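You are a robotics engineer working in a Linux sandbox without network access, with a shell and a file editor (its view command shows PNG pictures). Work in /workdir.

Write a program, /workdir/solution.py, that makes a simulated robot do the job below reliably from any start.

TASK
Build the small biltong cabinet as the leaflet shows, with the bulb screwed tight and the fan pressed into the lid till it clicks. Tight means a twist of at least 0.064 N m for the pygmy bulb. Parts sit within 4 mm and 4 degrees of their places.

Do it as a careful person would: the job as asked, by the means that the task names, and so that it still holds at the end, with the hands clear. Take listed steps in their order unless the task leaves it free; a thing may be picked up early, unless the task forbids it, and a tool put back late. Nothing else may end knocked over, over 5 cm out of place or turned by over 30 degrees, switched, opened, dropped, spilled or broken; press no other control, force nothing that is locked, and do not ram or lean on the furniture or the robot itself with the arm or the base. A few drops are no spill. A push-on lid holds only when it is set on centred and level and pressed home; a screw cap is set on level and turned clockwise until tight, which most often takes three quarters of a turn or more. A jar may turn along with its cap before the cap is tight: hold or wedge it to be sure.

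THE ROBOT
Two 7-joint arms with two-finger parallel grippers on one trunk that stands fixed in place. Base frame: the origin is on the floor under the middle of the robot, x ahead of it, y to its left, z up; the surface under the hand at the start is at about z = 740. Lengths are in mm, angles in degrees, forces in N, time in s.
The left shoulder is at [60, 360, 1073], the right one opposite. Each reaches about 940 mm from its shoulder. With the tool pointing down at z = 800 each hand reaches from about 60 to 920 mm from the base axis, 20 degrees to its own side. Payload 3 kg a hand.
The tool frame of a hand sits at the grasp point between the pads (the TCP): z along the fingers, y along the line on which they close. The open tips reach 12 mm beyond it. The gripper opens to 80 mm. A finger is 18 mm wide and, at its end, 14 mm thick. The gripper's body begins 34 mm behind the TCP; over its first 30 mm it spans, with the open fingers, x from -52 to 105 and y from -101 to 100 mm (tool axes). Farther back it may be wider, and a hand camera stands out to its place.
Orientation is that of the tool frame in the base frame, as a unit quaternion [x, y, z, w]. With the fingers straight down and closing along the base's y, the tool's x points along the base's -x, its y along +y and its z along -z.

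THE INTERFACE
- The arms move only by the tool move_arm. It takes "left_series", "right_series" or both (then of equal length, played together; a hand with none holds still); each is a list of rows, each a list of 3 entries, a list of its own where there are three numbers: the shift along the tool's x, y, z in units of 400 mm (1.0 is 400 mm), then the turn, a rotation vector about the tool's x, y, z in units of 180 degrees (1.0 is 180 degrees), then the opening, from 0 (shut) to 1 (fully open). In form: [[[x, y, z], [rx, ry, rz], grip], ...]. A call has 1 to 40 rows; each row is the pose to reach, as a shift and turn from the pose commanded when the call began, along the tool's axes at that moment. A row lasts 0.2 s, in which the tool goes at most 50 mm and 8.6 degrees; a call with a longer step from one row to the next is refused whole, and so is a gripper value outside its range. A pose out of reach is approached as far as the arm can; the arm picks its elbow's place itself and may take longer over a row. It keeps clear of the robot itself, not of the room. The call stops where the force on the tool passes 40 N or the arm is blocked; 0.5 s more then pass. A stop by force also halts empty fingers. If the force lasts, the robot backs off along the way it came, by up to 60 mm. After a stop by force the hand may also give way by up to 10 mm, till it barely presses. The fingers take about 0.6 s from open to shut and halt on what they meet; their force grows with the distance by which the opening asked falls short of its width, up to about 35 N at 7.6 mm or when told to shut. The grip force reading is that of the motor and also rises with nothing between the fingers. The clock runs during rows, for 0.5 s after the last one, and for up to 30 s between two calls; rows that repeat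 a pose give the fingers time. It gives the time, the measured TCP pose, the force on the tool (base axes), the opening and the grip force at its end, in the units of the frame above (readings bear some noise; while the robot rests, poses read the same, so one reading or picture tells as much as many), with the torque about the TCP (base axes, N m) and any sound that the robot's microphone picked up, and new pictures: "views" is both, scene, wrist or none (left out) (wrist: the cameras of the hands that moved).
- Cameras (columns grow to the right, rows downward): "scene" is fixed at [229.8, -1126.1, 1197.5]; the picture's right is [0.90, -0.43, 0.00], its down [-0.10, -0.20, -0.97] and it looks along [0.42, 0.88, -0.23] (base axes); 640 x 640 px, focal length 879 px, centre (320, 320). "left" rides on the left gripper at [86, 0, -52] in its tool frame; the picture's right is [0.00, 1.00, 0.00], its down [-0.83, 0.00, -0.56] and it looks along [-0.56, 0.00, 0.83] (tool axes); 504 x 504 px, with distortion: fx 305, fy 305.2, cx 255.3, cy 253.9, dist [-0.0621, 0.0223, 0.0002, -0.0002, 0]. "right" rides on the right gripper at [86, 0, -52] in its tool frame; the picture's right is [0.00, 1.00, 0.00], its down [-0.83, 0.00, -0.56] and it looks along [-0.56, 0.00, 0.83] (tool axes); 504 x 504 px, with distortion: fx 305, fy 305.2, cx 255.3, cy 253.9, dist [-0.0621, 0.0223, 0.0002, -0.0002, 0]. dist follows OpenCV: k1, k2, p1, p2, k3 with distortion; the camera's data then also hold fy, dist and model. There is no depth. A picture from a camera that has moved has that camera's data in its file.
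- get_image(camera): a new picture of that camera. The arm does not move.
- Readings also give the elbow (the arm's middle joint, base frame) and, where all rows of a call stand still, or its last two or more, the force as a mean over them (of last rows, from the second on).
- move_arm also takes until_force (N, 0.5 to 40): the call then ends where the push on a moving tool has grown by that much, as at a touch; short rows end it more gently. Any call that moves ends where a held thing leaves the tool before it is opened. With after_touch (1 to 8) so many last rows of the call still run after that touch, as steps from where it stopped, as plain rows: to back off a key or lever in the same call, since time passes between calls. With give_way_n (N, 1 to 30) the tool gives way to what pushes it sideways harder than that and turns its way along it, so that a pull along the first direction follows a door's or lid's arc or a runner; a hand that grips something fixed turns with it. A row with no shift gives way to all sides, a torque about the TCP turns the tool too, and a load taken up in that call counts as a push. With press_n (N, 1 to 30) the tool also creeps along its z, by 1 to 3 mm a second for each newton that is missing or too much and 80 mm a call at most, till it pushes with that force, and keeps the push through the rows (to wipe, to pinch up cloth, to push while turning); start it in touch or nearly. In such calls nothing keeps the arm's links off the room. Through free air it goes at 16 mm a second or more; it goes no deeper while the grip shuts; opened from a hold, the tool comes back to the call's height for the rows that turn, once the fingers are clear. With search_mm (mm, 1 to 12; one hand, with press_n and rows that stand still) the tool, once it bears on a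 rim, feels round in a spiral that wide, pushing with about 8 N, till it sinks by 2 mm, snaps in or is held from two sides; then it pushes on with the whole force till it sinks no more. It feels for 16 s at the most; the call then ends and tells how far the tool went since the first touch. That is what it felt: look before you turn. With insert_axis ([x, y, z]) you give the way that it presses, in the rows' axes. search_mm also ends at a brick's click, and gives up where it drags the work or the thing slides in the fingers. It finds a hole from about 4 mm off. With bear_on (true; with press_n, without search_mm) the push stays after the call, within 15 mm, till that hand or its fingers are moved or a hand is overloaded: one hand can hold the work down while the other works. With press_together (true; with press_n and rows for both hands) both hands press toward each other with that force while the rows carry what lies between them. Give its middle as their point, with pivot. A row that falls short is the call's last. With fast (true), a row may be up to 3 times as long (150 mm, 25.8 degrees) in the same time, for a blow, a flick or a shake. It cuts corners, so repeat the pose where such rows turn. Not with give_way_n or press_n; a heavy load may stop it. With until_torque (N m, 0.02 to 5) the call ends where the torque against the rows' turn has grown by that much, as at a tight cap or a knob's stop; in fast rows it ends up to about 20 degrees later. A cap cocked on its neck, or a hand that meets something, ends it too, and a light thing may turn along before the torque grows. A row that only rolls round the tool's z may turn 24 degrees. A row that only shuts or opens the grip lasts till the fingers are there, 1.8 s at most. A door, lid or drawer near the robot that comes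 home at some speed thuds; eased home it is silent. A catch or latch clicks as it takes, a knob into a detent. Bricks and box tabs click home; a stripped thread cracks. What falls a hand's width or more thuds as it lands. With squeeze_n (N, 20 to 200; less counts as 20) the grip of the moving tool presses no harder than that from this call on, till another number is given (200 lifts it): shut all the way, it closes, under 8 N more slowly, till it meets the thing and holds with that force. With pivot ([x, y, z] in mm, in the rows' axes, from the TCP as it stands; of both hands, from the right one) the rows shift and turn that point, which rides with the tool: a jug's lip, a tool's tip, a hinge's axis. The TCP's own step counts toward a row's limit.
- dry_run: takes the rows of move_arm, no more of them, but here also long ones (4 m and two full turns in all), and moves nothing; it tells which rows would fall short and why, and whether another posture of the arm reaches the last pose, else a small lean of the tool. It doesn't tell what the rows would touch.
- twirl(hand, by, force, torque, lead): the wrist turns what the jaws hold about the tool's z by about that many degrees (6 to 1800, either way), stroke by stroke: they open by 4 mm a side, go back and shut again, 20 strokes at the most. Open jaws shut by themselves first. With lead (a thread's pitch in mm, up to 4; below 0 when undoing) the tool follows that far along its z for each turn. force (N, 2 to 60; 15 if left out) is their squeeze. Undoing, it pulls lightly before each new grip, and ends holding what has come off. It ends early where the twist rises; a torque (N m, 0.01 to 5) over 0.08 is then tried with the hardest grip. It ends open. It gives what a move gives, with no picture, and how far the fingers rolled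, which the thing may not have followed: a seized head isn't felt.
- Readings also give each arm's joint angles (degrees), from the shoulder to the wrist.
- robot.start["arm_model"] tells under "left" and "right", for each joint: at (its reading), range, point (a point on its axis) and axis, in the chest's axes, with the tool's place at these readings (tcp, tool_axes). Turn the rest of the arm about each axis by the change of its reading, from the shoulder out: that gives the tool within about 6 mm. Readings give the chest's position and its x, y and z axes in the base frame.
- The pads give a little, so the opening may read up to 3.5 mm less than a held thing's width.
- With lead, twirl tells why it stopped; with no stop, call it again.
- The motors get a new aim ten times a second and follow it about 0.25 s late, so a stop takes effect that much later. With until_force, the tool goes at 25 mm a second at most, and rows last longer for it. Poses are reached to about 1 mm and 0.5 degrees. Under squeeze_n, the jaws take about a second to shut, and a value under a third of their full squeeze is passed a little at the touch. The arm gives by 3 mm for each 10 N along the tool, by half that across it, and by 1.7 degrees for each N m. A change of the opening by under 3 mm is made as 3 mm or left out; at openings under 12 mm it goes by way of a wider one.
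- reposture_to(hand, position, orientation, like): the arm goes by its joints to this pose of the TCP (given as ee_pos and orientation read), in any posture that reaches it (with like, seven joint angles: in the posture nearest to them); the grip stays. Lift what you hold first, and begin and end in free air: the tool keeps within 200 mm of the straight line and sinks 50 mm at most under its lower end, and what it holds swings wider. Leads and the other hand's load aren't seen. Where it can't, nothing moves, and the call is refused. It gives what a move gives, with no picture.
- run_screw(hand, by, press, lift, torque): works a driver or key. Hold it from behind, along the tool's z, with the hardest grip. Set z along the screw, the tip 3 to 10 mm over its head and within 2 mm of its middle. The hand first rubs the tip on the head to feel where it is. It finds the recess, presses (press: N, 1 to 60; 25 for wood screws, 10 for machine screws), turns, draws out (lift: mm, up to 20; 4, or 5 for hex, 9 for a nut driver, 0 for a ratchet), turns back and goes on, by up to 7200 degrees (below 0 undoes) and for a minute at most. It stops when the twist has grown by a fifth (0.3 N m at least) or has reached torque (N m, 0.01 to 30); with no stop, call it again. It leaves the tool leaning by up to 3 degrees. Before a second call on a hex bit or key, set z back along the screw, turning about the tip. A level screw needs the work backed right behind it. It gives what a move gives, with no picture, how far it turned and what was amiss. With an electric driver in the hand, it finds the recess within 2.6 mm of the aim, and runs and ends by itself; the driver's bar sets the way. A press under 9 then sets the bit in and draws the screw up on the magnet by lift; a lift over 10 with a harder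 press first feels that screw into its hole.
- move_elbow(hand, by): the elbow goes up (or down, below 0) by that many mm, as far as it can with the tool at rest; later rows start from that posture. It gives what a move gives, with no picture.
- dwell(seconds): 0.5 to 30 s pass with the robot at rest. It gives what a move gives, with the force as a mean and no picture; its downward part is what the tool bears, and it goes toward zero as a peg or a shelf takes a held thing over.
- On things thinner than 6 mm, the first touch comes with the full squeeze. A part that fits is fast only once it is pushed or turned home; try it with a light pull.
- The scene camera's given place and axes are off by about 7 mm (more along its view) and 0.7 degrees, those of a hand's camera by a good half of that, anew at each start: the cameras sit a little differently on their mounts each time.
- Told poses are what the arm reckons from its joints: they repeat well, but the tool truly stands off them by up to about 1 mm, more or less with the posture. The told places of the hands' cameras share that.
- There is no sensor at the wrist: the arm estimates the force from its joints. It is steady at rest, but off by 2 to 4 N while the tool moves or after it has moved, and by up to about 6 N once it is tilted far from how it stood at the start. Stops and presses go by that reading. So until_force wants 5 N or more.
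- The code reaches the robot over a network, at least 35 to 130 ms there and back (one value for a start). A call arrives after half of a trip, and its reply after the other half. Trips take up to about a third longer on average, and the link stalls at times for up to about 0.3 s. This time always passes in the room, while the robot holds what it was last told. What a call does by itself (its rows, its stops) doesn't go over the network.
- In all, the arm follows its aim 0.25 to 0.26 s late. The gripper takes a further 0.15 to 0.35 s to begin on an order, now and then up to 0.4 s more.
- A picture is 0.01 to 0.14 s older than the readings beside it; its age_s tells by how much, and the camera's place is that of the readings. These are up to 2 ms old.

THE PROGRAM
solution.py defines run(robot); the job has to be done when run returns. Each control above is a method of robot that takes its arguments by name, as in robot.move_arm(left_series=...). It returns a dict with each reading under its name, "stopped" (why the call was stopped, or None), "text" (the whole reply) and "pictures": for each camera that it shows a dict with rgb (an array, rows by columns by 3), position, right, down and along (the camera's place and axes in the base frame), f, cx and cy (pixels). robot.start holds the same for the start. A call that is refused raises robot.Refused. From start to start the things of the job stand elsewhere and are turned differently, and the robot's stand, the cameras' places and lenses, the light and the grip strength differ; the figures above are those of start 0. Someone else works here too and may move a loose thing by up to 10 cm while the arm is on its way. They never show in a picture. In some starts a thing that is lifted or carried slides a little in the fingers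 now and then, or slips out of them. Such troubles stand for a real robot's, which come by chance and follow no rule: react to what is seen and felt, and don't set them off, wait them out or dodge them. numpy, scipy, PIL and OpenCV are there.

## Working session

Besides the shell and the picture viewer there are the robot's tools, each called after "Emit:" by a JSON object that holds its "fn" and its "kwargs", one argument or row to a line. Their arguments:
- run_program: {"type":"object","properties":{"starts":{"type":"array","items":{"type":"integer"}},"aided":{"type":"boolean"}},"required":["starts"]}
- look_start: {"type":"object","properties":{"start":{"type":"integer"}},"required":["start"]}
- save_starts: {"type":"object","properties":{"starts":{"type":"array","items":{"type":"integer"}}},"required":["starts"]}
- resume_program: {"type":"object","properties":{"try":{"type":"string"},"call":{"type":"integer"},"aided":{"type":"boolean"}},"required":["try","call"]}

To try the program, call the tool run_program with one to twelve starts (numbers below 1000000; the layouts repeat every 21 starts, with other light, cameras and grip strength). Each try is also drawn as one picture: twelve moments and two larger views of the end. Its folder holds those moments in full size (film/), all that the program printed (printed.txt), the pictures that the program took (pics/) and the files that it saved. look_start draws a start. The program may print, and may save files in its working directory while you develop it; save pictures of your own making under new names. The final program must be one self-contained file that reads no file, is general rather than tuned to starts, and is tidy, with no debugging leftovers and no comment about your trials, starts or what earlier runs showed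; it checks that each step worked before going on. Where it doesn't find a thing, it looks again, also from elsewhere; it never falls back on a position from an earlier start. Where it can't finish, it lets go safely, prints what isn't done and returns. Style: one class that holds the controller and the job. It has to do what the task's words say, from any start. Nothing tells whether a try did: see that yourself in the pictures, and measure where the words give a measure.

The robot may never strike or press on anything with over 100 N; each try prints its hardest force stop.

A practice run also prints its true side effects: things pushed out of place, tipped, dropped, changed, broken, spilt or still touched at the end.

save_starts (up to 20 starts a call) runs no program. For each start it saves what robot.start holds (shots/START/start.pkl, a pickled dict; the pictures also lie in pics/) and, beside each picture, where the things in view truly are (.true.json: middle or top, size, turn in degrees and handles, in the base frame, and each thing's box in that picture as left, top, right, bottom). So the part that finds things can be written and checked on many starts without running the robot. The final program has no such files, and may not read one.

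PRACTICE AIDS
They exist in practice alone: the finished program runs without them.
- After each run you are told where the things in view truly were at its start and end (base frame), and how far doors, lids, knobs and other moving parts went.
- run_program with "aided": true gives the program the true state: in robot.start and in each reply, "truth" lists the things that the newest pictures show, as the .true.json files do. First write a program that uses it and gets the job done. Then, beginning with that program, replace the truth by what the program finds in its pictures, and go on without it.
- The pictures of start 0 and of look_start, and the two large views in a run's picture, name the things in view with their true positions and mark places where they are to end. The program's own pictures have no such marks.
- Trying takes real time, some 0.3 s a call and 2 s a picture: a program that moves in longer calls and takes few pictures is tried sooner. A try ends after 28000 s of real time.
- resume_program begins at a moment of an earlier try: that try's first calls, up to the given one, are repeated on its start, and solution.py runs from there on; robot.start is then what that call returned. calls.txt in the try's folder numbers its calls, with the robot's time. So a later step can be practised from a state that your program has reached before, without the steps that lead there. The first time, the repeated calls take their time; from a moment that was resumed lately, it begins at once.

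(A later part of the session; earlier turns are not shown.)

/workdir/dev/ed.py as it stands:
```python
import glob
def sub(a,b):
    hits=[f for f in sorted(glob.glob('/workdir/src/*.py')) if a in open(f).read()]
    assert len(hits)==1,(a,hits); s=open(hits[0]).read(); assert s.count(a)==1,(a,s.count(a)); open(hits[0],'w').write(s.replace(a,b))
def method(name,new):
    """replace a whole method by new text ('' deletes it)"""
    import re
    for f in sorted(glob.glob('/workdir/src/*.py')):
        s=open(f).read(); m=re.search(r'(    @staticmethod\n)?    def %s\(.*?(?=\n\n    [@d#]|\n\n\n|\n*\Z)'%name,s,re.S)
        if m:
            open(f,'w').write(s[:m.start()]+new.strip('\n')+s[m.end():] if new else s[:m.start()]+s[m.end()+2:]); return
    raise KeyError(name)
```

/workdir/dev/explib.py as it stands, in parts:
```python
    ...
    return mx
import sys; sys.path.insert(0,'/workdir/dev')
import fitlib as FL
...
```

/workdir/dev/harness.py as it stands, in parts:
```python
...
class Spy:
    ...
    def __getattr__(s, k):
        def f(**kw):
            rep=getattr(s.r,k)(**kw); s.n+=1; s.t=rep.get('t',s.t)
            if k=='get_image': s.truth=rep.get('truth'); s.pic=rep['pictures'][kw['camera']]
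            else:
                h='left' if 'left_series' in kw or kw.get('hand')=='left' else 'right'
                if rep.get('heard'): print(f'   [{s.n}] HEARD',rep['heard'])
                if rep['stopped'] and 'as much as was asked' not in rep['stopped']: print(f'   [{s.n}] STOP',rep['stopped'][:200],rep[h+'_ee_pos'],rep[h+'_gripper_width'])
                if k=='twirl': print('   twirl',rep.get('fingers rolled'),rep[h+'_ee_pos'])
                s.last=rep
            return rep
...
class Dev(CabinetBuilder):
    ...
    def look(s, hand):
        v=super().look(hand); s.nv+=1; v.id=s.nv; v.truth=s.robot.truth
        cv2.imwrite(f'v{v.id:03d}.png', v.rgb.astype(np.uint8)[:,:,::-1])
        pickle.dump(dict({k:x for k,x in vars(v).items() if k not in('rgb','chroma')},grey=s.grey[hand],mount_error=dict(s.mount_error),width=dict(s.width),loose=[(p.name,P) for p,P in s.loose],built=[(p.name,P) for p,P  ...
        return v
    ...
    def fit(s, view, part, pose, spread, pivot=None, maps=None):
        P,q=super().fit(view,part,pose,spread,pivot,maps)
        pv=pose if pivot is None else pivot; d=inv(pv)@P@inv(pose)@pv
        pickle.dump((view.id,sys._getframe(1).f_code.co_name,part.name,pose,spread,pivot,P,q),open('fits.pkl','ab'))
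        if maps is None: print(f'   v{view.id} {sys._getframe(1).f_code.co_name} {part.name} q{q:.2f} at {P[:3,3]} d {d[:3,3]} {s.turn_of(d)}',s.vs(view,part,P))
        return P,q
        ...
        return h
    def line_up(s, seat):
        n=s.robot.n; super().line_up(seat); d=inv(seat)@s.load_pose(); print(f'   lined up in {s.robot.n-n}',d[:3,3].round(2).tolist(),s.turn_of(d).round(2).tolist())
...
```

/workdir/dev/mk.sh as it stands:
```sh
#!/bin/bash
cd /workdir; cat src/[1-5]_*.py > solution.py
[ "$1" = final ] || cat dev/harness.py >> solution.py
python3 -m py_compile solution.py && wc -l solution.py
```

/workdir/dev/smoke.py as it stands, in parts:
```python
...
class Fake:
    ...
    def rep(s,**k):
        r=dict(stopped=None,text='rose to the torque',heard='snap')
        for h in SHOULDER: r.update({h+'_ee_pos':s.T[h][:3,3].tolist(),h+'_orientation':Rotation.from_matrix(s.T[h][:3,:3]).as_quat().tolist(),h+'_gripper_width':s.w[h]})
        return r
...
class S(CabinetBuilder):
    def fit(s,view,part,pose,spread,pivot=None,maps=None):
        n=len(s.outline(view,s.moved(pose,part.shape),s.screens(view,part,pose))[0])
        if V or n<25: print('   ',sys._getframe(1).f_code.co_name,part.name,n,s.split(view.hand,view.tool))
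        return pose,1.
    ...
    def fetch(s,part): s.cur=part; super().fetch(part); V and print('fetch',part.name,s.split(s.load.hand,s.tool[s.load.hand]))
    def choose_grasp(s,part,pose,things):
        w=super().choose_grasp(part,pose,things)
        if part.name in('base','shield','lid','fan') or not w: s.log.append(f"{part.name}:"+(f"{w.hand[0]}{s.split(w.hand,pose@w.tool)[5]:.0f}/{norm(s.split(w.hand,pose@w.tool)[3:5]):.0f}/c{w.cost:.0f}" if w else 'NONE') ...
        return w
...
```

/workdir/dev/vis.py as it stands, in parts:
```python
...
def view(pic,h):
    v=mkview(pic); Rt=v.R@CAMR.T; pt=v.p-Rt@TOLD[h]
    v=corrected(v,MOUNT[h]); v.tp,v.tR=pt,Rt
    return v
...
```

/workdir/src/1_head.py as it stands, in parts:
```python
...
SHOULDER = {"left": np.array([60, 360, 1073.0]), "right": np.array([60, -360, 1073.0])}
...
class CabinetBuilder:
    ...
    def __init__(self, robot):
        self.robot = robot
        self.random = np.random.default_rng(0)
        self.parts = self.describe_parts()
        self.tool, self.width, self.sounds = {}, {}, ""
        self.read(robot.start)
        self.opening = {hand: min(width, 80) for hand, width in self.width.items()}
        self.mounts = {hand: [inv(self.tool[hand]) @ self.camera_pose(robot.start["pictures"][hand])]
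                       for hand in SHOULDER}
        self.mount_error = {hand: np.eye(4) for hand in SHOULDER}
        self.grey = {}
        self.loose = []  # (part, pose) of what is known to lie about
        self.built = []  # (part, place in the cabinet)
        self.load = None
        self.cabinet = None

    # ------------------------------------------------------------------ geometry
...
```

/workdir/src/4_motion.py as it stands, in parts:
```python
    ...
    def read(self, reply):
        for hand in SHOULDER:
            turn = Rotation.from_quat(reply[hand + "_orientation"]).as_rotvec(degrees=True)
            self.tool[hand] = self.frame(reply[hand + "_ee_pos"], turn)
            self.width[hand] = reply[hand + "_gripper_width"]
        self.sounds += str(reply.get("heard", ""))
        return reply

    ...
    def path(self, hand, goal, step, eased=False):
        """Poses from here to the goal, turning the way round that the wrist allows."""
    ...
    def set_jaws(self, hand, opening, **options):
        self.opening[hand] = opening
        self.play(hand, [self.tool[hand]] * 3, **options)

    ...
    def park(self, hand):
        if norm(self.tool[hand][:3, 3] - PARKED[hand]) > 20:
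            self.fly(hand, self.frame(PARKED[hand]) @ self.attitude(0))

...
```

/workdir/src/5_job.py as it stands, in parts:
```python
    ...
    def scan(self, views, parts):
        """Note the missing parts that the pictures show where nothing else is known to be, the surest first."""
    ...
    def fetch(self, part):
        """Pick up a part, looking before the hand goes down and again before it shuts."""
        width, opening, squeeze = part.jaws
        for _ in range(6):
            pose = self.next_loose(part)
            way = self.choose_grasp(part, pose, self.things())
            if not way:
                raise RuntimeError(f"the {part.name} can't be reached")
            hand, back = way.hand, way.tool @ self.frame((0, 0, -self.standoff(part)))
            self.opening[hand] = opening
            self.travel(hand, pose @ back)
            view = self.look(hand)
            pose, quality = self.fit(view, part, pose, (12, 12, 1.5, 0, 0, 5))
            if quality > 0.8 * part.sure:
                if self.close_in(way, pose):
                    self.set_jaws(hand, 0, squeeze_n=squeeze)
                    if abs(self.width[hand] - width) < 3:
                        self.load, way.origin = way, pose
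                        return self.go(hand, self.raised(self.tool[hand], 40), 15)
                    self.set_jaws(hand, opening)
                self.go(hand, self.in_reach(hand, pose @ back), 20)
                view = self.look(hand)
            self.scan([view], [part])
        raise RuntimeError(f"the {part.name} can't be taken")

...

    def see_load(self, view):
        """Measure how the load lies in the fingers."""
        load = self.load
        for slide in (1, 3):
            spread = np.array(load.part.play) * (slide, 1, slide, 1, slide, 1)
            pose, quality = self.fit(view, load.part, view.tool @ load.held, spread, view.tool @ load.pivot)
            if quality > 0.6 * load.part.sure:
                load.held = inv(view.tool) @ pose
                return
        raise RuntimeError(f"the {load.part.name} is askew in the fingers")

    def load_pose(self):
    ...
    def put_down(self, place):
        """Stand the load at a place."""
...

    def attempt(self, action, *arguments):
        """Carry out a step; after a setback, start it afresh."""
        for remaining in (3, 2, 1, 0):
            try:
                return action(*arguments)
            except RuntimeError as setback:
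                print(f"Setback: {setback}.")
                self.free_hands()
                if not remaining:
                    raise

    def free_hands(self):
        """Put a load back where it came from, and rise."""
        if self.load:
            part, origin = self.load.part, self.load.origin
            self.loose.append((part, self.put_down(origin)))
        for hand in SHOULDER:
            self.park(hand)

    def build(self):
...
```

```bash
cd /workdir; cat > /tmp/p.py <<'E'
import sys; sys.path.insert(0,'/workdir/dev')
from ed import *
method('see_load','''
    def see_load(self, view):
        """Measure how the load lies in the fingers; it may have slid since the last look."""
        load = self.load
        (pose, quality), (slid, better) = (
            self.fit(view, load.part, view.tool @ load.held, np.array(load.part.play) * (k, 1, k, 1, k, 1),
                     view.tool @ load.pivot) for k in (1, 3))
        if max(quality, better) < 0.6 * load.part.sure:
            raise RuntimeError(f"the {load.part.name} is askew in the fingers")
        load.held = inv(view.tool) @ (slid if better > quality + 0.04 else pose)
''')
sub('''            self.load = None
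            raise RuntimeError(f"the {load.part.name} slipped''','''            self.load = None
            self.loose.append((load.part, load.origin))
            raise RuntimeError(f"the {load.part.name} slipped''')
sub('(12, 12, 1.5, 0, 0, 5))\n','(15, 15, 1.5, 0, 0, 5))\n')
method('attempt','''
    def attempt(self, action, *arguments):
        """Carry out a step; after a setback, start it afresh."""
        for remaining in (4, 3, 2, 1, 0):
            try:
                self.free_hands()
                return action(*arguments)
            except RuntimeError as setback:
                print(f"Setback: {setback}.")
                if not remaining:
                    raise
''')
method('free_hands','''
    def free_hands(self):
        """Put a load back where it came from."""
        if self.load:
            part, origin = self.load.part, self.load.origin
            self.loose.append((part, self.put_down(origin)))
''')
sub('''            self.free_hands()
            print("The cabinet''','''            for hand in SHOULDER:
                self.park(hand)
            print("The cabinet''')
E
python3 /tmp/p.py; sed -i 's/if maps is None: print/if maps is None and sys._getframe(1).f_code.co_name!="scan": print/; s/print(f.   v{view.id} search {part.name}/s.built and print(f'"'"'   v{view.id} search {part.name}/' dev/harness.py
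python3 - <<'E'
s=open('/workdir/dev/harness.py').read()
s=s.replace('''    def choose_grasp(''','''    def scan(s, views, parts):
        n=len(s.loose); super().scan(views,parts); print('   scan:',*[f'{p.name}({P[0,3]:.0f},{P[1,3]:.0f})' for p,P in s.loose[n:]])
    def choose_grasp(''',1)
s=s.replace("if rep.get('heard'): print(f'   [{s.n}] HEARD',rep['heard'])","if rep.get('heard'): print(f'   [{s.n}] t={s.t:.0f} HEARD',rep['heard'])")
s=s.replace("print(f'   [{s.n}] STOP',","print(f'   [{s.n}] t={s.t:.0f} STOP',")
s=s.replace('''    def line_up(''','''    def set_jaws(s, hand, opening, **k):
        super().set_jaws(hand,opening,**k); print(f'   [{s.robot.n}] t={s.robot.t:.0f} jaws {opening} -> {s.width[hand]}',s.tool[hand][:3,3])
    def line_up(''',1)
open('/workdir/dev/harness.py','w').write(s)
E
dev/mk.sh; cd dev; python3 smoke.py q 0 7 12
```

```text
1116 solution.py
    scan fan 0 [ 700.  550. 1060.   -0.   15.   -0.]
    scan fan 0 [ 680.  380. 1060.    0.   10.   -0.]
    scan bulb 0 [ 700.  550. 1060.   -0.   15.   -0.]
    scan bulb 0 [ 680.  380. 1060.    0.   10.   -0.]
    scan lid 0 [ 700.  550. 1060.   -0.   15.   -0.]
    scan lid 0 [ 680.  380. 1060.    0.   10.   -0.]
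    scan shield 0 [ 700.  550. 1060.   -0.   15.   -0.]
    scan shield 0 [ 680.  380. 1060.    0.   10.   -0.]
    scan rod 0 [ 700.  550. 1060.   -0.   15.   -0.]
    scan rod 0 [ 700.  550. 1060.   -0.   15.   -0.]
    scan rod 0 [ 700.  550. 1060.   -0.   15.   -0.]
    scan rod 0 [ 680.  380. 1060.    0.   10.   -0.]
    scan rod 0 [ 680.  380. 1060.    0.   10.   -0.]
    scan rod 0 [ 680.  380. 1060.    0.   10.   -0.]
    between_supports end panel 16 [ 598.   140.  1050.5    0.     0.    90. ]
The cabinet is built.
0 327 2520 80 over 2 roll 138 3s base:l-9/0/c0 shield:r205/42/c27 fan:r29/0/c0 lid:r195/21/c12 fan:r20/0/c0
    scan fan 0 [ 700.  550. 1060.    0.   15.   -0.]
    scan bulb 0 [ 700.  550. 1060.    0.   15.   -0.]
    scan bulb 0 [ 680.  380. 1060.   -0.   10.    0.]
    scan lid 0 [ 700.  550. 1060.    0.   15.   -0.]
    scan lid 0 [ 680.  380. 1060.   -0.   10.    0.]
    scan shield 0 [ 700.  550. 1060.    0.   15.   -0.]
    scan shield 0 [ 680.  380. 1060.   -0.   10.    0.]
    scan rod 0 [ 700.  550. 1060.    0.   15.   -0.]
    scan rod 0 [ 700.  550. 1060.    0.   15.   -0.]
    scan rod 0 [ 700.  550. 1060.    0.   15.   -0.]
    scan rod 0 [ 680.  380. 1060.   -0.   10.    0.]
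    scan rod 0 [ 680.  380. 1060.   -0.   10.    0.]
    scan rod 0 [ 680.  380. 1060.   -0.   10.    0.]
    between_supports end panel 16 [ 598.   140.  1050.5   -0.    -0.    90. ]
The cabinet is built.
7 326 2509 80 over 2 roll 134 3s fan:r-48/0/c9 base:l-17/0/c0 shield:r202/33/c18 lid:r190/21/c11 fan:r20/0/c0
    scan fan 0 [ 700.  550. 1060.   -0.   15.    0.]
    scan fan 0 [ 680.  380. 1060.    0.   10.    0.]
    scan bulb 0 [ 700.  550. 1060.   -0.   15.    0.]
    scan bulb 0 [ 680.  380. 1060.    0.   10.    0.]
    scan lid 0 [ 700.  550. 1060.   -0.   15.    0.]
    scan lid 0 [ 680.  380. 1060.    0.   10.    0.]
    scan shield 0 [ 700.  550. 1060.   -0.   15.    0.]
    scan rod 0 [ 700.  550. 1060.   -0.   15.    0.]
    scan rod 0 [ 700.  550. 1060.   -0.   15.    0.]
    scan rod 0 [ 700.  550. 1060.   -0.   15.    0.]
    scan rod 0 [ 680.  380. 1060.    0.   10.    0.]
    scan rod 0 [ 680.  380. 1060.    0.   10.    0.]
    scan rod 0 [ 680.  380. 1060.    0.   10.    0.]
    between_supports end panel 17 [ 598.   140.  1050.5    0.     0.    90. ]
The cabinet is built.
12 329 2553 80 over 2 roll 138 3s base:l-19/0/c0 shield:l-197/42/c35 fan:r26/0/c0 lid:r195/12/c7 fan:r20/0/c0
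```

Emit:
{"fn": "run_program", "kwargs": {
  "starts": [0,1,7,12],
  "aided": true
}}

```text
start 0: the program ran to its end; ended at 941 s after 445 calls; force stops 0; side effects: none; picture: runs/023_start0/film.png
truly, at the start (base frame, mm): cabinet base middle [822.0, 193.0, 768.0], turned -79.0 degrees; grooved post middle [738.0, 417.0, 843.0], turned -90.0 degrees; grooved post middle [738.0, 353.0, 843.0], turned -90.0 degrees; grooved post middle [802.0, 417.0, 843.0], turned -90.0 degrees; grooved post middle [802.0, 353.0, 843.0], turned -90.0 degrees; clear wide panel middle [810.0, 555.0, 832.0], turned -90.0 degrees; notched end panel middle [690.0, 555.0, 832.0], turned -90.0 degrees; clear wide panel middle [870.0, 555.0, 832.0], turned -90.0 degrees; notched end panel middle [750.0, 555.0, 832.0], turned -90.0 degrees; hanging rod middle [660.0, -150.0, 764.0], turned -90.0 degrees; hanging rod middle [694.0, -150.0, 764.0], turned -90.0 degrees; hanging rod middle [730.0, -150.0, 764.0], turned -90.0 degrees; slotted drip shield middle [867.0, 5.0, 778.0], turned -105.0 degrees; cabinet lid middle [883.0, -187.0, 756.0], turned -95.0 degrees; pygmy bulb middle [670.0, 15.0, 771.0], turned -90.0 degrees; blue fan middle [746.0, -2.0, 756.0], turned -81.0 degrees
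truly, at the end (base frame, mm): cabinet base middle [600.0, 159.0, 768.0], turned -89.0 degrees; grooved post middle [659.0, 245.0, 847.0], turned -89.0 degrees; grooved post middle [660.0, 75.0, 847.0], turned -90.0 degrees; grooved post middle [540.0, 74.0, 847.0], turned -89.0 degrees; grooved post middle [539.0, 244.0, 847.0], turned -90.0 degrees; clear wide panel middle [539.0, 159.0, 859.0], turned 91.0 degrees; notched end panel middle [599.0, 74.0, 859.0], turned -179.0 degrees; clear wide panel middle [660.0, 160.0, 859.0], turned 91.0 degrees; notched end panel middle [598.0, 244.0, 859.0], turned -180.0 degrees; hanging rod middle [630.0, 158.0, 928.0], turned -90.0 degrees; hanging rod middle [599.0, 160.0, 928.0], turned -90.0 degrees; hanging rod middle [567.0, 159.0, 928.0], turned -90.0 degrees; slotted drip shield middle [599.0, 159.0, 813.0], turned -84.0 degrees; cabinet lid middle [600.0, 159.0, 953.0], turned -89.0 degrees; blue fan middle [600.0, 159.0, 970.0], turned -71.0 degrees; clear lamp glass middle [650.0, 810.0, 785.0], turned -90.0 degrees
40.1] d [-0.3 -0.3  0.7] [-0.  -0.   0.1] 
   grasp lid right [ 882.  -188.7  767.     5.3  -20.3  194.6] cost 11 over -13
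   v73 fetch lid q0.55 at [ 881.4 -189.   736.5] d [0.6 0.4 1.1] [ 0.  -0.  -0.1] err [-1.6 -2.  -3.5] tilt 0 dyaw -0.5
   v74 search lid 1s 0.77(884,-187) 0.24(788,-178) 0.19(694,-200) 0.19(740,-195)
   scan: lid(884,-187)
   grasp lid right [ 884.1 -186.8  772.6    6.   -23.2  194.5] cost 12 over -19
   v75 fetch lid q0.80 at [ 883.9 -186.8  741. ] d [ 0.2 -0.  -0.1] [-0.  0.  0.] err [-0.1  0.2  1. ] tilt 0 dyaw -0.5
   v76 close_in lid q0.58 at [ 884.  -186.7  740.4] d [-0.1 -0.1 -0.6] [-0.   0.   0.1] err [-0.   0.3  0.4] tilt 0 dyaw -0.4
   [409] t=873 jaws 0 -> 53.6 [ 884.4 -186.9  772.2]
   v77 <genexpr> lid q0.40 at [598.4 158.7 971.8] d [ 1.9 -0.2 -0.9] [0.  2.6 0.3] err [-0.3  0.4 -0.2] tilt 0 dyaw -0.2
   v77 <genexpr> lid q0.40 at [598.5 158.4 971.4] d [ 2.   0.1 -1.3] [-0.1  2.9  0.4] err [-0.3  0.1 -0.6] tilt 0 dyaw -0.1
   lined up in 3 [-0.13, 0.48, 15.45] [-0.07, 0.03, -0.0]
   sink to 2.0 F7: 2.9 [-0.2 -0.1] False [0.4, 1.3, 0.2]
   sink to -5.0 F8: -0.2 [-0.5 -0.7] True [0.3, 0.3, -0.5]
   [419] t=891 jaws 80 -> 79.6 [601.1 159.1 969.1]
   v78 offset_from lid q0.67 at [600.8 159.3 937.8] d [-1.9 -0.2  0.7] [ 0.2 -0.3  0. ] err [-0.1  0.4  0.8] tilt 0 dyaw -0.5
== [422] t=894 real=885 install fan
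   grasp fan right [ 560. -150.  769.    0.    0.   20.] cost 0 over -247
   v79 fetch fan q0.81 at [ 560.3 -149.4  739. ] d [ 0.2  0.6 -1. ] [ 0. -0. -0.] err [ 0.3  0.6 -1. ] tilt 0
   v80 close_in fan q0.69 at [ 560.6 -149.5  739.2] d [ 0.3 -0.   0.2] [0. 0. 0.] err [ 0.6  0.5 -0.8] tilt 0
   [430] t=912 jaws 0 -> 44.6 [ 559.7 -149.1  768.1]
   v81 <genexpr> fan q0.72 at [ 599.3  160.5 1063.4] d [ 2.   0.1 -1.3] [-0.   1.3  0. ] err [ 1.5  0.6 -2.6] tilt 0
   v81 <genexpr> fan q0.72 at [ 599.3  160.5 1063.3] d [ 2.1  0.1 -1.4] [-0.   1.3  0. ] err [ 1.6  0.7 -2.7] tilt 0
   v81 see_cabinet lid q0.55 at [600.4 159.4 937.4] d [1.5 0.4 0.3] [ 0. -0.  0.] err [-0.6  0.4  0.4] tilt 0 dyaw -0.5
   lined up in 2 [0.07, 0.15, 23.18] [0.0, 0.06, 0.03]
   sink to 9.0 F7: 9.7 [0.5 0.4] False [0.6, 1.9, -0.1]
   sink to -3.8 F8: -1.0 [0.7 0.3] False [0.9, 2.2, 4.7]
   [439] t=930 HEARD snap
   sink to -14.0 F14: -2.3 [1.5 1. ] True [1.0, 2.5, 1.2]
   [440] t=932 jaws 66 -> 65.9 [599.2 158.6 981.9]
   v82 offset_from fan q0.69 at [599.6 158.5 953.5] d [-1.  -0.8 -0.9] [-0.3  0.3 -0. ] err [-0.3 -0.4 -0.5] tilt 0
The cabinet is built.

start 1: the program ran to its end; ended at 958 s after 470 calls; force stops 0; side effects: none; picture: runs/023_start1/film.png
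truly, at the start (base frame, mm): cabinet base middle [742.0, 207.0, 768.0], turned -97.0 degrees; grooved post middle [738.0, 417.0, 843.0], turned -90.0 degrees; grooved post middle [738.0, 353.0, 843.0], turned -90.0 degrees; grooved post middle [802.0, 417.0, 843.0], turned -90.0 degrees; grooved post middle [802.0, 353.0, 843.0], turned -90.0 degrees; clear wide panel middle [810.0, 555.0, 832.0], turned -90.0 degrees; notched end panel middle [690.0, 555.0, 832.0], turned -90.0 degrees; clear wide panel middle [870.0, 555.0, 832.0], turned -90.0 degrees; notched end panel middle [750.0, 555.0, 832.0], turned -90.0 degrees; hanging rod middle [660.0, -150.0, 764.0], turned -90.0 degrees; hanging rod middle [694.0, -150.0, 764.0], turned -90.0 degrees; hanging rod middle [730.0, -150.0, 764.0], turned -90.0 degrees; slotted drip shield middle [891.0, 120.0, 778.0], turned -118.0 degrees; cabinet lid middle [848.0, -145.0, 756.0], turned -94.0 degrees; pygmy bulb middle [670.0, 15.0, 771.0], turned -90.0 degrees; blue fan middle [746.0, 22.0, 756.0], turned -65.0 degrees
truly, at the end (base frame, mm): cabinet base middle [595.0, 161.0, 768.0], turned -90.0 degrees; grooved post middle [656.0, 245.0, 847.0], turned -90.0 degrees; grooved post middle [655.0, 76.0, 847.0], turned -91.0 degrees; grooved post middle [535.0, 76.0, 847.0], turned -90.0 degrees; grooved post middle [536.0, 246.0, 847.0], turned -90.0 degrees; clear wide panel middle [810.0, 555.0, 832.0], turned -90.0 degrees; notched end panel middle [594.0, 76.0, 859.0], turned 180.0 degrees; clear wide panel middle [870.0, 555.0, 832.0], turned -90.0 degrees; notched end panel middle [595.0, 246.0, 859.0], turned 180.0 degrees; hanging rod middle [660.0, -150.0, 764.0], turned -90.0 degrees; hanging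 rod middle [694.0, -150.0, 764.0], turned -90.0 degrees; hanging rod middle [730.0, -150.0, 764.0], turned -90.0 degrees; slotted drip shield middle [595.0, 160.0, 813.0], turned -118.0 degrees; cabinet lid middle [848.0, -145.0, 756.0], turned -94.0 degrees; blue fan middle [559.0, -150.0, 756.0], turned -75.0 degrees; clear lamp glass middle [650.0, 810.0, 785.0], turned -90.0 degrees
,111) 0.33(672,95) 0.00(702,122) 0.00(734,134)
   scan:
Setback: no end panel is to be seen.
   v82 search end panel 1s 0.20(674,525) 0.19(667,579) 0.17(680,474) 0.16(663,549)
   v83 search end panel 1s 0.34(664,206) 0.27(642,217) 0.23(593,233) 0.15(634,282)
   v84 search end panel 1s 0.52(650,23) 0.39(636,42) 0.16(675,3) 0.12(665,298)
   v85 search end panel 1s 0.16(677,-96) 0.10(681,147) 0.07(663,138) 0.00(602,90)
   v86 search end panel 1s 0.36(692,-154) 0.31(673,-142) 0.17(663,-117) 0.12(666,-183)
   scan:
   v87 search end panel 1s 0.32(698,433) 0.29(805,338) 0.26(727,434) 0.23(697,558)
   v88 search end panel 1s 0.16(678,470) 0.15(667,445) 0.14(641,467) 0.10(685,491)
   v89 search end panel 1s 0.21(680,-75) 0.20(649,19) 0.17(699,-118) 0.09(708,-187)
   v90 search end panel 1s 0.41(645,296) 0.26(675,277) 0.23(678,-90) 0.22(651,307)
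   v91 search end panel 1s 0.35(631,-122) 0.29(650,-122) 0.28(667,-115) 0.14(688,-172)
   scan:
   v92 search end panel 1s 0.44(664,234) 0.42(648,243) 0.30(607,288) 0.22(617,277)
   v93 search end panel 1s 0.46(588,44) 0.31(637,82) 0.28(627,91) 0.22(629,42)
   v94 search end panel 1s 0.40(689,114) 0.39(670,93) 0.00(698,117) 0.00(730,134)
   scan:
Setback: no end panel is to be seen.
   v95 search end panel 1s 0.19(670,526) 0.17(692,518) 0.15(692,488) 0.15(681,464)
   v96 search end panel 1s 0.35(647,200) 0.29(664,207) 0.24(593,233) 0.17(633,280)
   v97 search end panel 1s 0.47(648,29) 0.12(664,298) 0.10(665,6) 0.08(660,23)
   v98 search end panel 1s 0.15(659,136) 0.15(676,-103) 0.08(675,149) 0.00(602,102)
   v99 search end panel 1s 0.33(672,-153) 0.24(690,-143) 0.14(691,-167) 0.13(664,-116)
   scan:
   v100 search end panel 1s 0.26(727,433) 0.26(804,338) 0.25(699,429) 0.20(700,563)
   v101 search end panel 1s 0.18(645,470) 0.16(682,470) 0.13(668,446) 0.11(685,492)
   v102 search end panel 1s 0.17(654,18) 0.13(700,-120) 0.04(708,-192) 0.01(713,-206)
   v103 search end panel 1s 0.46(645,296) 0.31(654,-57) 0.20(651,307) 0.05(670,324)
   v104 search end panel 1s 0.31(650,-123) 0.30(630,-123) 0.29(668,-115) 0.18(685,-115)
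   scan:
   v105 search end panel 1s 0.43(651,240) 0.30(618,276) 0.27(605,289) 0.00(666,233)
   v106 search end panel 1s 0.43(637,82) 0.31(582,42) 0.27(622,94) 0.18(631,44)
   v107 search end panel 1s 0.58(687,113) 0.39(676,98) 0.00(706,126) 0.00(734,134)
   scan:
Setback: no end panel is to be seen.
Stopped, as no end panel is to be seen. Not done: end panel, clear panel, clear panel, rod, rod, rod, lid, fan.

start 7: the program ran to its end; ended at 1022 s after 503 calls; force stops 0; side effects: none; picture: runs/023_start7/film.png
truly, at the start (base frame, mm): cabinet base middle [812.0, 190.0, 768.0], turned -77.0 degrees; grooved post middle [738.0, 417.0, 843.0], turned -90.0 degrees; grooved post middle [738.0, 353.0, 843.0], turned -90.0 degrees; grooved post middle [802.0, 417.0, 843.0], turned -90.0 degrees; grooved post middle [802.0, 353.0, 843.0], turned -90.0 degrees; clear wide panel middle [810.0, 555.0, 832.0], turned -90.0 degrees; notched end panel middle [690.0, 555.0, 832.0], turned -90.0 degrees; clear wide panel middle [870.0, 555.0, 832.0], turned -90.0 degrees; notched end panel middle [750.0, 555.0, 832.0], turned -90.0 degrees; hanging rod middle [660.0, -150.0, 764.0], turned -90.0 degrees; hanging rod middle [694.0, -150.0, 764.0], turned -90.0 degrees; hanging rod middle [730.0, -150.0, 764.0], turned -90.0 degrees; slotted drip shield middle [860.0, -17.0, 778.0], turned -98.0 degrees; cabinet lid middle [876.0, -179.0, 756.0], turned -90.0 degrees; pygmy bulb middle [670.0, 15.0, 771.0], turned -90.0 degrees; blue fan middle [645.0, 109.0, 756.0], turned -68.0 degrees
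truly, at the end (base frame, mm): cabinet base middle [603.0, 160.0, 768.0], turned -81.0 degrees; grooved post middle [648.0, 253.0, 847.0], turned -81.0 degrees; grooved post middle [675.0, 86.0, 847.0], turned -81.0 degrees; grooved post middle [530.0, 234.0, 847.0], turned -81.0 degrees; grooved post middle [557.0, 66.0, 847.0], turned -81.0 degrees; clear wide panel middle [810.0, 555.0, 832.0], turned -90.0 degrees; notched end panel middle [616.0, 76.0, 859.0], turned -171.0 degrees; clear wide panel middle [870.0, 555.0, 832.0], turned -90.0 degrees; notched end panel middle [589.0, 244.0, 859.0], turned -171.0 degrees; hanging rod middle [660.0, -150.0, 764.0], turned -90.0 degrees; hanging rod middle [694.0, -150.0, 764.0], turned -90.0 degrees; hanging rod middle [730.0, -150.0, 764.0], turned -90.0 degrees; slotted drip shield middle [603.0, 160.0, 813.0], turned -79.0 degrees; cabinet lid middle [876.0, -179.0, 756.0], turned -90.0 degrees; blue fan middle [561.0, -149.0, 756.0], turned 11.0 degrees; clear lamp glass middle [650.0, 810.0, 785.0], turned -90.0 degrees
1s 0.34(690,104) 0.33(674,92) 0.05(629,109) 0.00(654,106)
   scan:
Setback: no end panel is to be seen.
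   v89 search end panel 1s 0.22(691,488) 0.17(681,468) 0.17(697,527) 0.08(715,563)
   v90 search end panel 1s 0.49(656,210) 0.24(579,285) 0.20(633,269) 0.00(593,223)
   v91 search end panel 1s 0.40(674,29) 0.18(676,5) 0.09(663,307) 0.07(621,49)
   v92 search end panel 1s 0.11(694,140) 0.09(723,177) 0.06(708,148) 0.00(622,102)
   v93 search end panel 1s 0.34(659,-56) 0.23(682,-145) 0.16(668,-201) 0.10(675,-116)
   scan:
   v94 search end panel 1s 0.31(697,435) 0.29(699,560) 0.20(727,434) 0.15(683,459)
   v95 search end panel 1s 0.22(644,474) 0.18(693,504) 0.18(680,474) 0.16(751,429)
   v96 search end panel 1s 0.34(661,3) 0.28(661,-47) 0.14(675,24) 0.14(701,16)
   v97 search end panel 1s 0.55(642,319) 0.30(667,290) 0.00(632,302) 0.00(614,90)
   v98 search end panel 1s 0.29(846,-66) 0.25(594,-86) 0.17(878,-63) 0.14(785,-76)
   scan:
   v99 search end panel 1s 0.44(639,251) 0.33(614,279) 0.32(604,291) 0.17(634,512)
   v100 search end panel 1s 0.61(705,51) 0.26(712,44) 0.00(742,38) 0.00(786,34)
   v101 search end panel 1s 0.40(692,125) 0.34(686,101) 0.14(608,96) 0.00(654,106)
   scan:
Setback: no end panel is to be seen.
   v102 search end panel 1s 0.18(691,489) 0.18(675,521) 0.14(683,465) 0.07(703,558)
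   v103 search end panel 1s 0.22(594,293) 0.19(629,282) 0.00(646,206) 0.00(593,223)
   v104 search end panel 1s 0.40(674,32) 0.21(676,6) 0.10(664,307) 0.06(622,49)
   v105 search end panel 1s 0.31(703,120) 0.10(682,140) 0.08(695,141) 0.00(622,102)
   v106 search end panel 1s 0.34(647,-121) 0.16(668,-202) 0.11(682,-184) 0.10(676,-116)
   scan:
   v107 search end panel 1s 0.26(701,561) 0.25(727,437) 0.25(698,437) 0.10(689,463)
   v108 search end panel 1s 0.22(644,474) 0.16(751,428) 0.16(681,512) 0.13(585,456)
   v109 search end panel 1s 0.34(661,20) 0.29(661,-16) 0.28(661,-47) 0.28(670,-0)
   v110 search end panel 1s 0.47(632,286) 0.15(664,330) 0.00(643,319) 0.00(631,300)
   v111 search end panel 1s 0.23(598,-85) 0.22(845,-66) 0.16(878,-64) 0.15(786,-76)
   scan:
   v112 search end panel 1s 0.18(636,509) 0.18(606,288) 0.16(588,310) 0.00(639,251)
   v113 search end panel 1s 0.59(707,49) 0.39(584,248) 0.00(742,38) 0.00(782,38)
   v114 search end panel 1s 0.53(685,99) 0.34(696,108) 0.00(654,106) 0.00(718,118)
   scan:
Setback: no end panel is to be seen.
Stopped, as no end panel is to be seen. Not done: end panel, clear panel, clear panel, rod, rod, rod, lid, fan.

start 12: the program ran to its end; ended at 867 s after 416 calls; force stops 0; side effects: bb rod0 is still touched; picture: runs/023_start12/film.png
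truly, at the start (base frame, mm): cabinet base middle [745.0, 184.0, 768.0], turned -89.0 degrees; grooved post middle [738.0, 417.0, 843.0], turned -90.0 degrees; grooved post middle [738.0, 353.0, 843.0], turned -90.0 degrees; grooved post middle [802.0, 417.0, 843.0], turned -90.0 degrees; grooved post middle [802.0, 353.0, 843.0], turned -90.0 degrees; clear wide panel middle [810.0, 555.0, 832.0], turned -90.0 degrees; notched end panel middle [690.0, 555.0, 832.0], turned -90.0 degrees; clear wide panel middle [870.0, 555.0, 832.0], turned -90.0 degrees; notched end panel middle [750.0, 555.0, 832.0], turned -90.0 degrees; hanging rod middle [660.0, -150.0, 764.0], turned -90.0 degrees; hanging rod middle [694.0, -150.0, 764.0], turned -90.0 degrees; hanging rod middle [730.0, -150.0, 764.0], turned -90.0 degrees; slotted drip shield middle [908.0, 104.0, 778.0], turned -97.0 degrees; cabinet lid middle [859.0, -187.0, 756.0], turned -85.0 degrees; pygmy bulb middle [670.0, 15.0, 771.0], turned -90.0 degrees; blue fan middle [745.0, -5.0, 756.0], turned -94.0 degrees
truly, at the end (base frame, mm): cabinet base middle [597.0, 161.0, 768.0], turned -91.0 degrees; grooved post middle [658.0, 245.0, 847.0], turned -91.0 degrees; grooved post middle [656.0, 75.0, 847.0], turned -92.0 degrees; grooved post middle [538.0, 247.0, 847.0], turned -91.0 degrees; grooved post middle [536.0, 77.0, 847.0], turned -91.0 degrees; clear wide panel middle [537.0, 162.0, 859.0], turned 89.0 degrees; notched end panel middle [596.0, 75.0, 859.0], turned 179.0 degrees; clear wide panel middle [657.0, 161.0, 859.0], turned 90.0 degrees; notched end panel middle [597.0, 246.0, 859.0], turned 180.0 degrees; hanging rod middle [628.0, 161.0, 1048.0], turned -91.0 degrees; hanging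 rod middle [694.0, -150.0, 764.0], turned -90.0 degrees; hanging rod middle [730.0, -150.0, 764.0], turned -90.0 degrees; slotted drip shield middle [596.0, 161.0, 813.0], turned -99.0 degrees; cabinet lid middle [859.0, -187.0, 756.0], turned -85.0 degrees; blue fan middle [559.0, -151.0, 756.0], turned -103.0 degrees; clear lamp glass middle [650.0, 810.0, 785.0], turned -90.0 degrees
, -1.5, 1.1]
   [368] t=783 jaws 18 -> 17.9 [ 660.6 -170.3  765.9]
   grasp rod right [ 661.  -169.9  766.3   -0.     0.    90. ] cost 28 over -161
   v69 fetch rod q0.67 at [ 661.1 -150.5  764.2] d [-0.7 -0.1  0.5] [ 0. -0.  0.] err [1.1 0.5 0.2] tilt 9 dyaw -0.0
   [376] t=797 jaws 0 -> 10.9 [ 660.5 -170.7  766.4]
   v70 <genexpr> rod q0.36 at [ 629.4  162.6 1047.7] d [ 0.8 -0.2  1. ] [-0.  -0.3 -0.3] err [0.4 0.6 1.7] tilt 8 dyaw 0.3
   v70 <genexpr> rod q0.36 at [ 629.4  162.6 1047.8] d [ 0.8 -0.2  1.1] [-0.  -0.4 -0.3] err [0.4 0.6 1.8] tilt 8 dyaw 0.3
Setback: the rod is askew in the fingers.
   v71 <genexpr> rod q0.61 at [ 660.9 -148.8  805.3] d [ 0.9 -0.2  1.1] [-0.  -0.  -0.1] err [0.9 1.2 1.3] tilt 9 dyaw -0.1
   v71 <genexpr> rod q0.61 at [ 660.9 -148.8  805.3] d [ 0.9 -0.2  1.1] [-0.  -0.1 -0.1] err [0.9 1.2 1.3] tilt 9 dyaw -0.1
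   sink to -4.0 F7: 0.7 [0.2 0.3] True [0.6, -0.6, 0.6]
   [386] t=814 jaws 18 -> 17.9 [ 660.7 -171.2  766.4]
   grasp rod right [ 661.1 -170.5  766.7    0.     0.    90. ] cost 28 over -161
   v72 fetch rod q0.72 at [ 660.9 -150.4  763.7] d [ 0.2  0.2 -0.6] [-0.  0. -0.] err [ 0.9  0.6 -0.3] tilt 9 dyaw -0.0
   [394] t=828 jaws 0 -> 10.9 [ 660.8 -170.4  766. ]
   v73 <genexpr> rod q0.40 at [ 627.8  162.9 1049.1] d [ 0.2 -0.2  1.3] [-0.  -0.5 -0.1] err [-0.2  0.9  1.1] tilt 8 dyaw 0.4
   v73 <genexpr> rod q0.40 at [ 627.8  162.9 1049.3] d [ 0.2 -0.2  1.4] [-0.  -0.6 -0.1] err [-0.2  0.9  1.3] tilt 8 dyaw 0.4
Setback: the rod is askew in the fingers.
   v74 <genexpr> rod q0.59 at [ 659.8 -148.7  805.1] d [ 0.3 -0.2  1.7] [-0.  -0.6 -0. ] err [0.8 0.3 2.1] tilt 9 dyaw 0.1
   v74 <genexpr> rod q0.58 at [ 659.8 -148.7  805.2] d [ 0.3 -0.2  1.7] [-0.  -0.7 -0. ] err [0.8 0.3 2.2] tilt 9 dyaw 0.1
   sink to -4.0 F7: 1.9 [-0.7  0.1] True [1.4, -0.5, 0.1]
   [404] t=846 jaws 18 -> 17.9 [ 660.5 -171.3  766.3]
   grasp rod right [ 660.9 -170.4  766.2    0.     0.    90. ] cost 28 over -161
   v75 fetch rod q0.70 at [ 660.7 -150.8  763.5] d [-0.5  0.2 -0.1] [-0.  -0.   0.1] err [ 0.7  1.2 -0.5] tilt 9 dyaw 0.0
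   [412] t=860 jaws 0 -> 11.2 [ 660.7 -171.1  765.5]
   v76 <genexpr> rod q0.40 at [ 627.8  160.8 1049.4] d [-0.2 -0.2  1.9] [-0.  -0.5 -0.1] err [-0.2 -0.2  1.4] tilt 7 dyaw 0.2
   v76 <genexpr> rod q0.39 at [ 627.8  160.8 1049.5] d [-0.2 -0.2  2. ] [-0.  -0.6 -0.1] err [-0.2 -0.2  1.5] tilt 7 dyaw 0.2
Setback: the rod is askew in the fingers.
Stopped, as the rod is askew in the fingers. Not done: rod, rod, rod, lid, fan.
```

```bash
cd /workdir; for s in 0 1 7 12; do echo "#### $s"; grep -E "Setback|HEARD|STOP|Stopped|built|mount" runs/023_start$s/printed.txt | cut -c1-200 | sed 's/  */ /g' | uniq | head -24; done; for s in 1 7; do echo "### $s"; awk '/install end panel/{c++} c>=2' runs/023_start$s/printed.txt | grep -v search | head -24 | cut -c1-170 | sed 's/  */ /g'; done
```

```text
#### 0
 mount left [-2.09, -0.96, 1.62] [-0.2, 0.18, -0.27] cab [598.4 159.2 739.6] 0.52
 mount right [-0.92, 2.55, -3.64] [-0.17, 0.3, 0.14] cab [599.5 159.4 739.6] 0.59
 [92] t=263 STOP the twist at the wrist rose to the torque asked for [599.7, 159.2, 827.4] 41.0
 [93] t=277 STOP the twist at the wrist rose to the torque asked for [599.7, 158.4, 827.2] 41.0
 [439] t=930 HEARD snap
The cabinet is built.
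#### 1
 mount left [1.12, -5.09, 2.25] [0.07, -0.29, -0.3] cab [595.2 161.3 739.7] -0.19
 mount right [2.26, -4.61, 1.58] [0.06, -0.13, -0.03] cab [595.6 161. 740. ] -0.23
 [92] t=258 STOP the twist at the wrist rose to the torque asked for [595.7, 160.7, 826.8] 41.2
 [93] t=271 STOP the twist at the wrist rose to the torque asked for [595.5, 160.5, 827.1] 41.1
Setback: the end panel doesn't sit right.
Setback: no end panel is to be seen.
Stopped, as no end panel is to be seen. Not done: end panel, clear panel, clear panel, rod, rod, rod, lid, fan.
#### 7
Setback: something is in the way of the base.
 mount left [4.16, 0.27, 6.01] [-0.11, -0.25, -0.28] cab [603. 158.9 739.9] 10.47
 mount right [3.96, -2.39, 1.01] [-0.19, -0.01, -0.01] cab [602.4 159.2 739.3] 10.42
 [147] t=351 STOP the twist at the wrist rose to the torque asked for [602.3, 160.0, 827.0] 41.0
 [148] t=364 STOP the twist at the wrist rose to the torque asked for [602.6, 160.9, 827.1] 41.0
Setback: the end panel doesn't sit right.
Setback: no end panel is to be seen.
Stopped, as no end panel is to be seen. Not done: end panel, clear panel, clear panel, rod, rod, rod, lid, fan.
#### 12
 mount left [2.17, -1.25, -3.45] [-0.24, 0.4, -0.09] cab [596.9 161.9 739.8] -0.38
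 mount right [1.37, 0.26, 3.03] [-0.15, -0.15, 0.28] cab [597.2 161.2 740.5] -0.46
 [94] t=262 STOP the twist at the wrist rose to the torque asked for [597.0, 160.8, 827.8] 41.0
 [95] t=274 STOP the twist at the wrist rose to the torque asked for [596.9, 160.8, 827.7] 41.0
Setback: the rod is askew in the fingers.
Stopped, as the rod is askew in the fingers. Not done: rod, rod, rod, lid, fan.
### 1
== [255] t=556 real=589 install end panel
 grasp end panel left [754.4 539.6 896.4 0. 0. 89.6] cost 25 over -82
 v51 fetch end panel q0.50 at [750. 553.4 750.8] d [-1.8 4.6 -0. ] [0. 0. 0.3] err [-0. -1.6 2.8] tilt 0 dyaw -0.0
 [262] t=570 jaws 0 -> 4.0 [750.1 537.7 896.7]
 v52 <genexpr> end panel q0.65 at [597. 275.6 955.1] d [ 1. -0.1 -2.7] [-0. -0.4 0. ] err [-0.4 -0.4 0.1] tilt 0 dyaw -0.2
 v52 <genexpr> end panel q0.62 at [597.6 275.5 951.5] d [ 4.7 -0. -5.9] [-0.1 0.8 -0.1] err [ 2. -0.4 -3.5] tilt 0 dyaw -0.3
 v52 see_cabinet frame q0.61 at [595.5 160.8 738.9] d [ 0.6 -0.1 -0.8] [-0. 0. -0.] 
 v52 between_supports post top q0.57 at [655.8 245.6 748.9] d [-0.1 0.1 0. ] [-0. -0. -0.] err [-0.2 -0.4 -0.6] tilt 0 dyaw -0.3
 v52 between_supports post top q0.69 at [536. 246.1 748.9] d [ 0.1 -0. -0. ] [ 0. 0. -0.] err [-0. 0.1 -0.6] tilt 0 dyaw -0.3
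 lined up in 2 [-0.35, 0.38, 177.87] [-0.0, -0.19, -0.07]
 sink to 164.0 F7: 164.1 [-0.6 0.4] False [-0.7, 0.1, 0.4]
 v53 <genexpr> end panel q0.54 at [596.2 246.2 930.9] d [-2.6 0. -7.5] [-0. -1.3 0. ] err [-1. 0.2 -6.1] tilt 0 dyaw -0.2
 v53 <genexpr> end panel q0.58 at [600.5 246.2 934. ] d [-4.1 0. -5.3] [-0. -3.5 0. ] err [-0. 0.2 -3.2] tilt 0 dyaw -0.2
 sink to -5.0 F8: -1.9 [4.2 0.1] True [-0.7, 3.2, 0.2]
 [274] t=598 jaws 28 -> 28.1 [578.2 246.3 924.1]
 v54 offset_from end panel q0.40 at [595.4 246. 777.2] d [-0.5 0.1 3.3] [-0.1 -0.4 -0.3] err [-0.3 0.1 2.2] tilt 0 dyaw 0.5
 [278] t=603 jaws 0 -> 0.0 [ 578. 246.1 1029.2]
 [282] t=614 jaws 28 -> 28.1 [ 592.2 247.1 1041.4]
 v55 offset_from end panel q0.42 at [595.4 246. 778.1] d [-0.5 0.1 4.2] [-0.1 -0.5 -0.2] err [-0.3 0.1 3.1] tilt 0 dyaw -0.4
Setback: the end panel doesn't sit right.
 scan:
 scan:
 scan:
Setback: no end panel is to be seen.
### 7
== [291] t=615 real=630 install end panel
 grasp end panel left [747.2 536.7 898.3 0. 0. 89.7] cost 24 over -90
 v58 fetch end panel q0.45 at [750. 553.8 751.9] d [ 1.6 -2.7 -1. ] [-0. 0. 0.3] err [-0. -1.2 3.9] tilt 0 dyaw 0.0
 [298] t=630 jaws 0 -> 4.0 [749.7 538.3 897.2]
 v59 <genexpr> end panel q0.53 at [585.5 272.8 952.4] d [ 1. -0. -3.1] [-0.1 -0.5 0. ] err [0. 0.3 0.4] tilt 0 dyaw 0.4
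 v59 <genexpr> end panel q0.53 at [585.5 272.8 952.4] d [ 1. -0. -3.1] [-0.1 -0.5 0. ] err [0. 0.3 0.4] tilt 0 dyaw 0.4
 v59 see_cabinet frame q0.59 at [602.9 159.9 738.9] d [ 0.3 0.2 -0.5] [-0. -0. -0.1] 
 v59 between_supports post top q0.46 at [648.6 253.3 748.9] d [-0. -0.2 0. ] [0. 0. 0.] err [ 0.6 0.3 -0.6] tilt 0 dyaw 0.2
 v59 between_supports post top q0.72 at [530.1 234.3 748.9] d [-0. 0.1 0. ] [-0. -0. 0.] err [ 0.1 0.3 -0.6] tilt 0 dyaw 0.2
 lined up in 2 [0.55, 0.33, 178.26] [0.06, 0.08, -0.13]
 sink to 164.0 F7: 163.6 [ 0.8 -0.1] False [-0.3, 0.1, 0.5]
 v60 <genexpr> end panel q0.54 at [589.2 243.6 937.9] d [-0.4 0.1 0.1] [0. 0.1 0. ] err [-0.5 -0.3 0.9] tilt 1 dyaw -0.1
 v60 <genexpr> end panel q0.52 at [590.4 243.7 937.8] d [ 0.2 0. -0. ] [ 0. -0.1 0. ] err [ 0.4 -0.3 0.8] tilt 1 dyaw -0.1
 sink to -5.0 F8: 2.5 [-0.1 0.4] True [0.2, 1.4, 1.9]
 [310] t=657 jaws 28 -> 28.0 [573.6 241.3 924.9]
 v61 offset_from end panel q0.40 at [589.2 243.9 778.1] d [-0.1 0.1 4.2] [-0.1 -0.4 -0.1] err [-0.4 -0.1 3.1] tilt 0 dyaw 0.0
 [314] t=662 jaws 0 -> 0.0 [ 573.9 242.2 1029.6]
 [318] t=673 jaws 28 -> 28.0 [ 587.6 245.1 1042.6]
 v62 offset_from end panel q0.40 at [589. 243.9 777.8] d [-0.3 0.2 3.8] [-0.1 -0.1 -0.1] err [-0.1 0.1 2.8] tilt 0 dyaw 0.0
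Setback: the end panel doesn't sit right.
 scan:
 scan:
 scan:
Setback: no end panel is to be seen.
```

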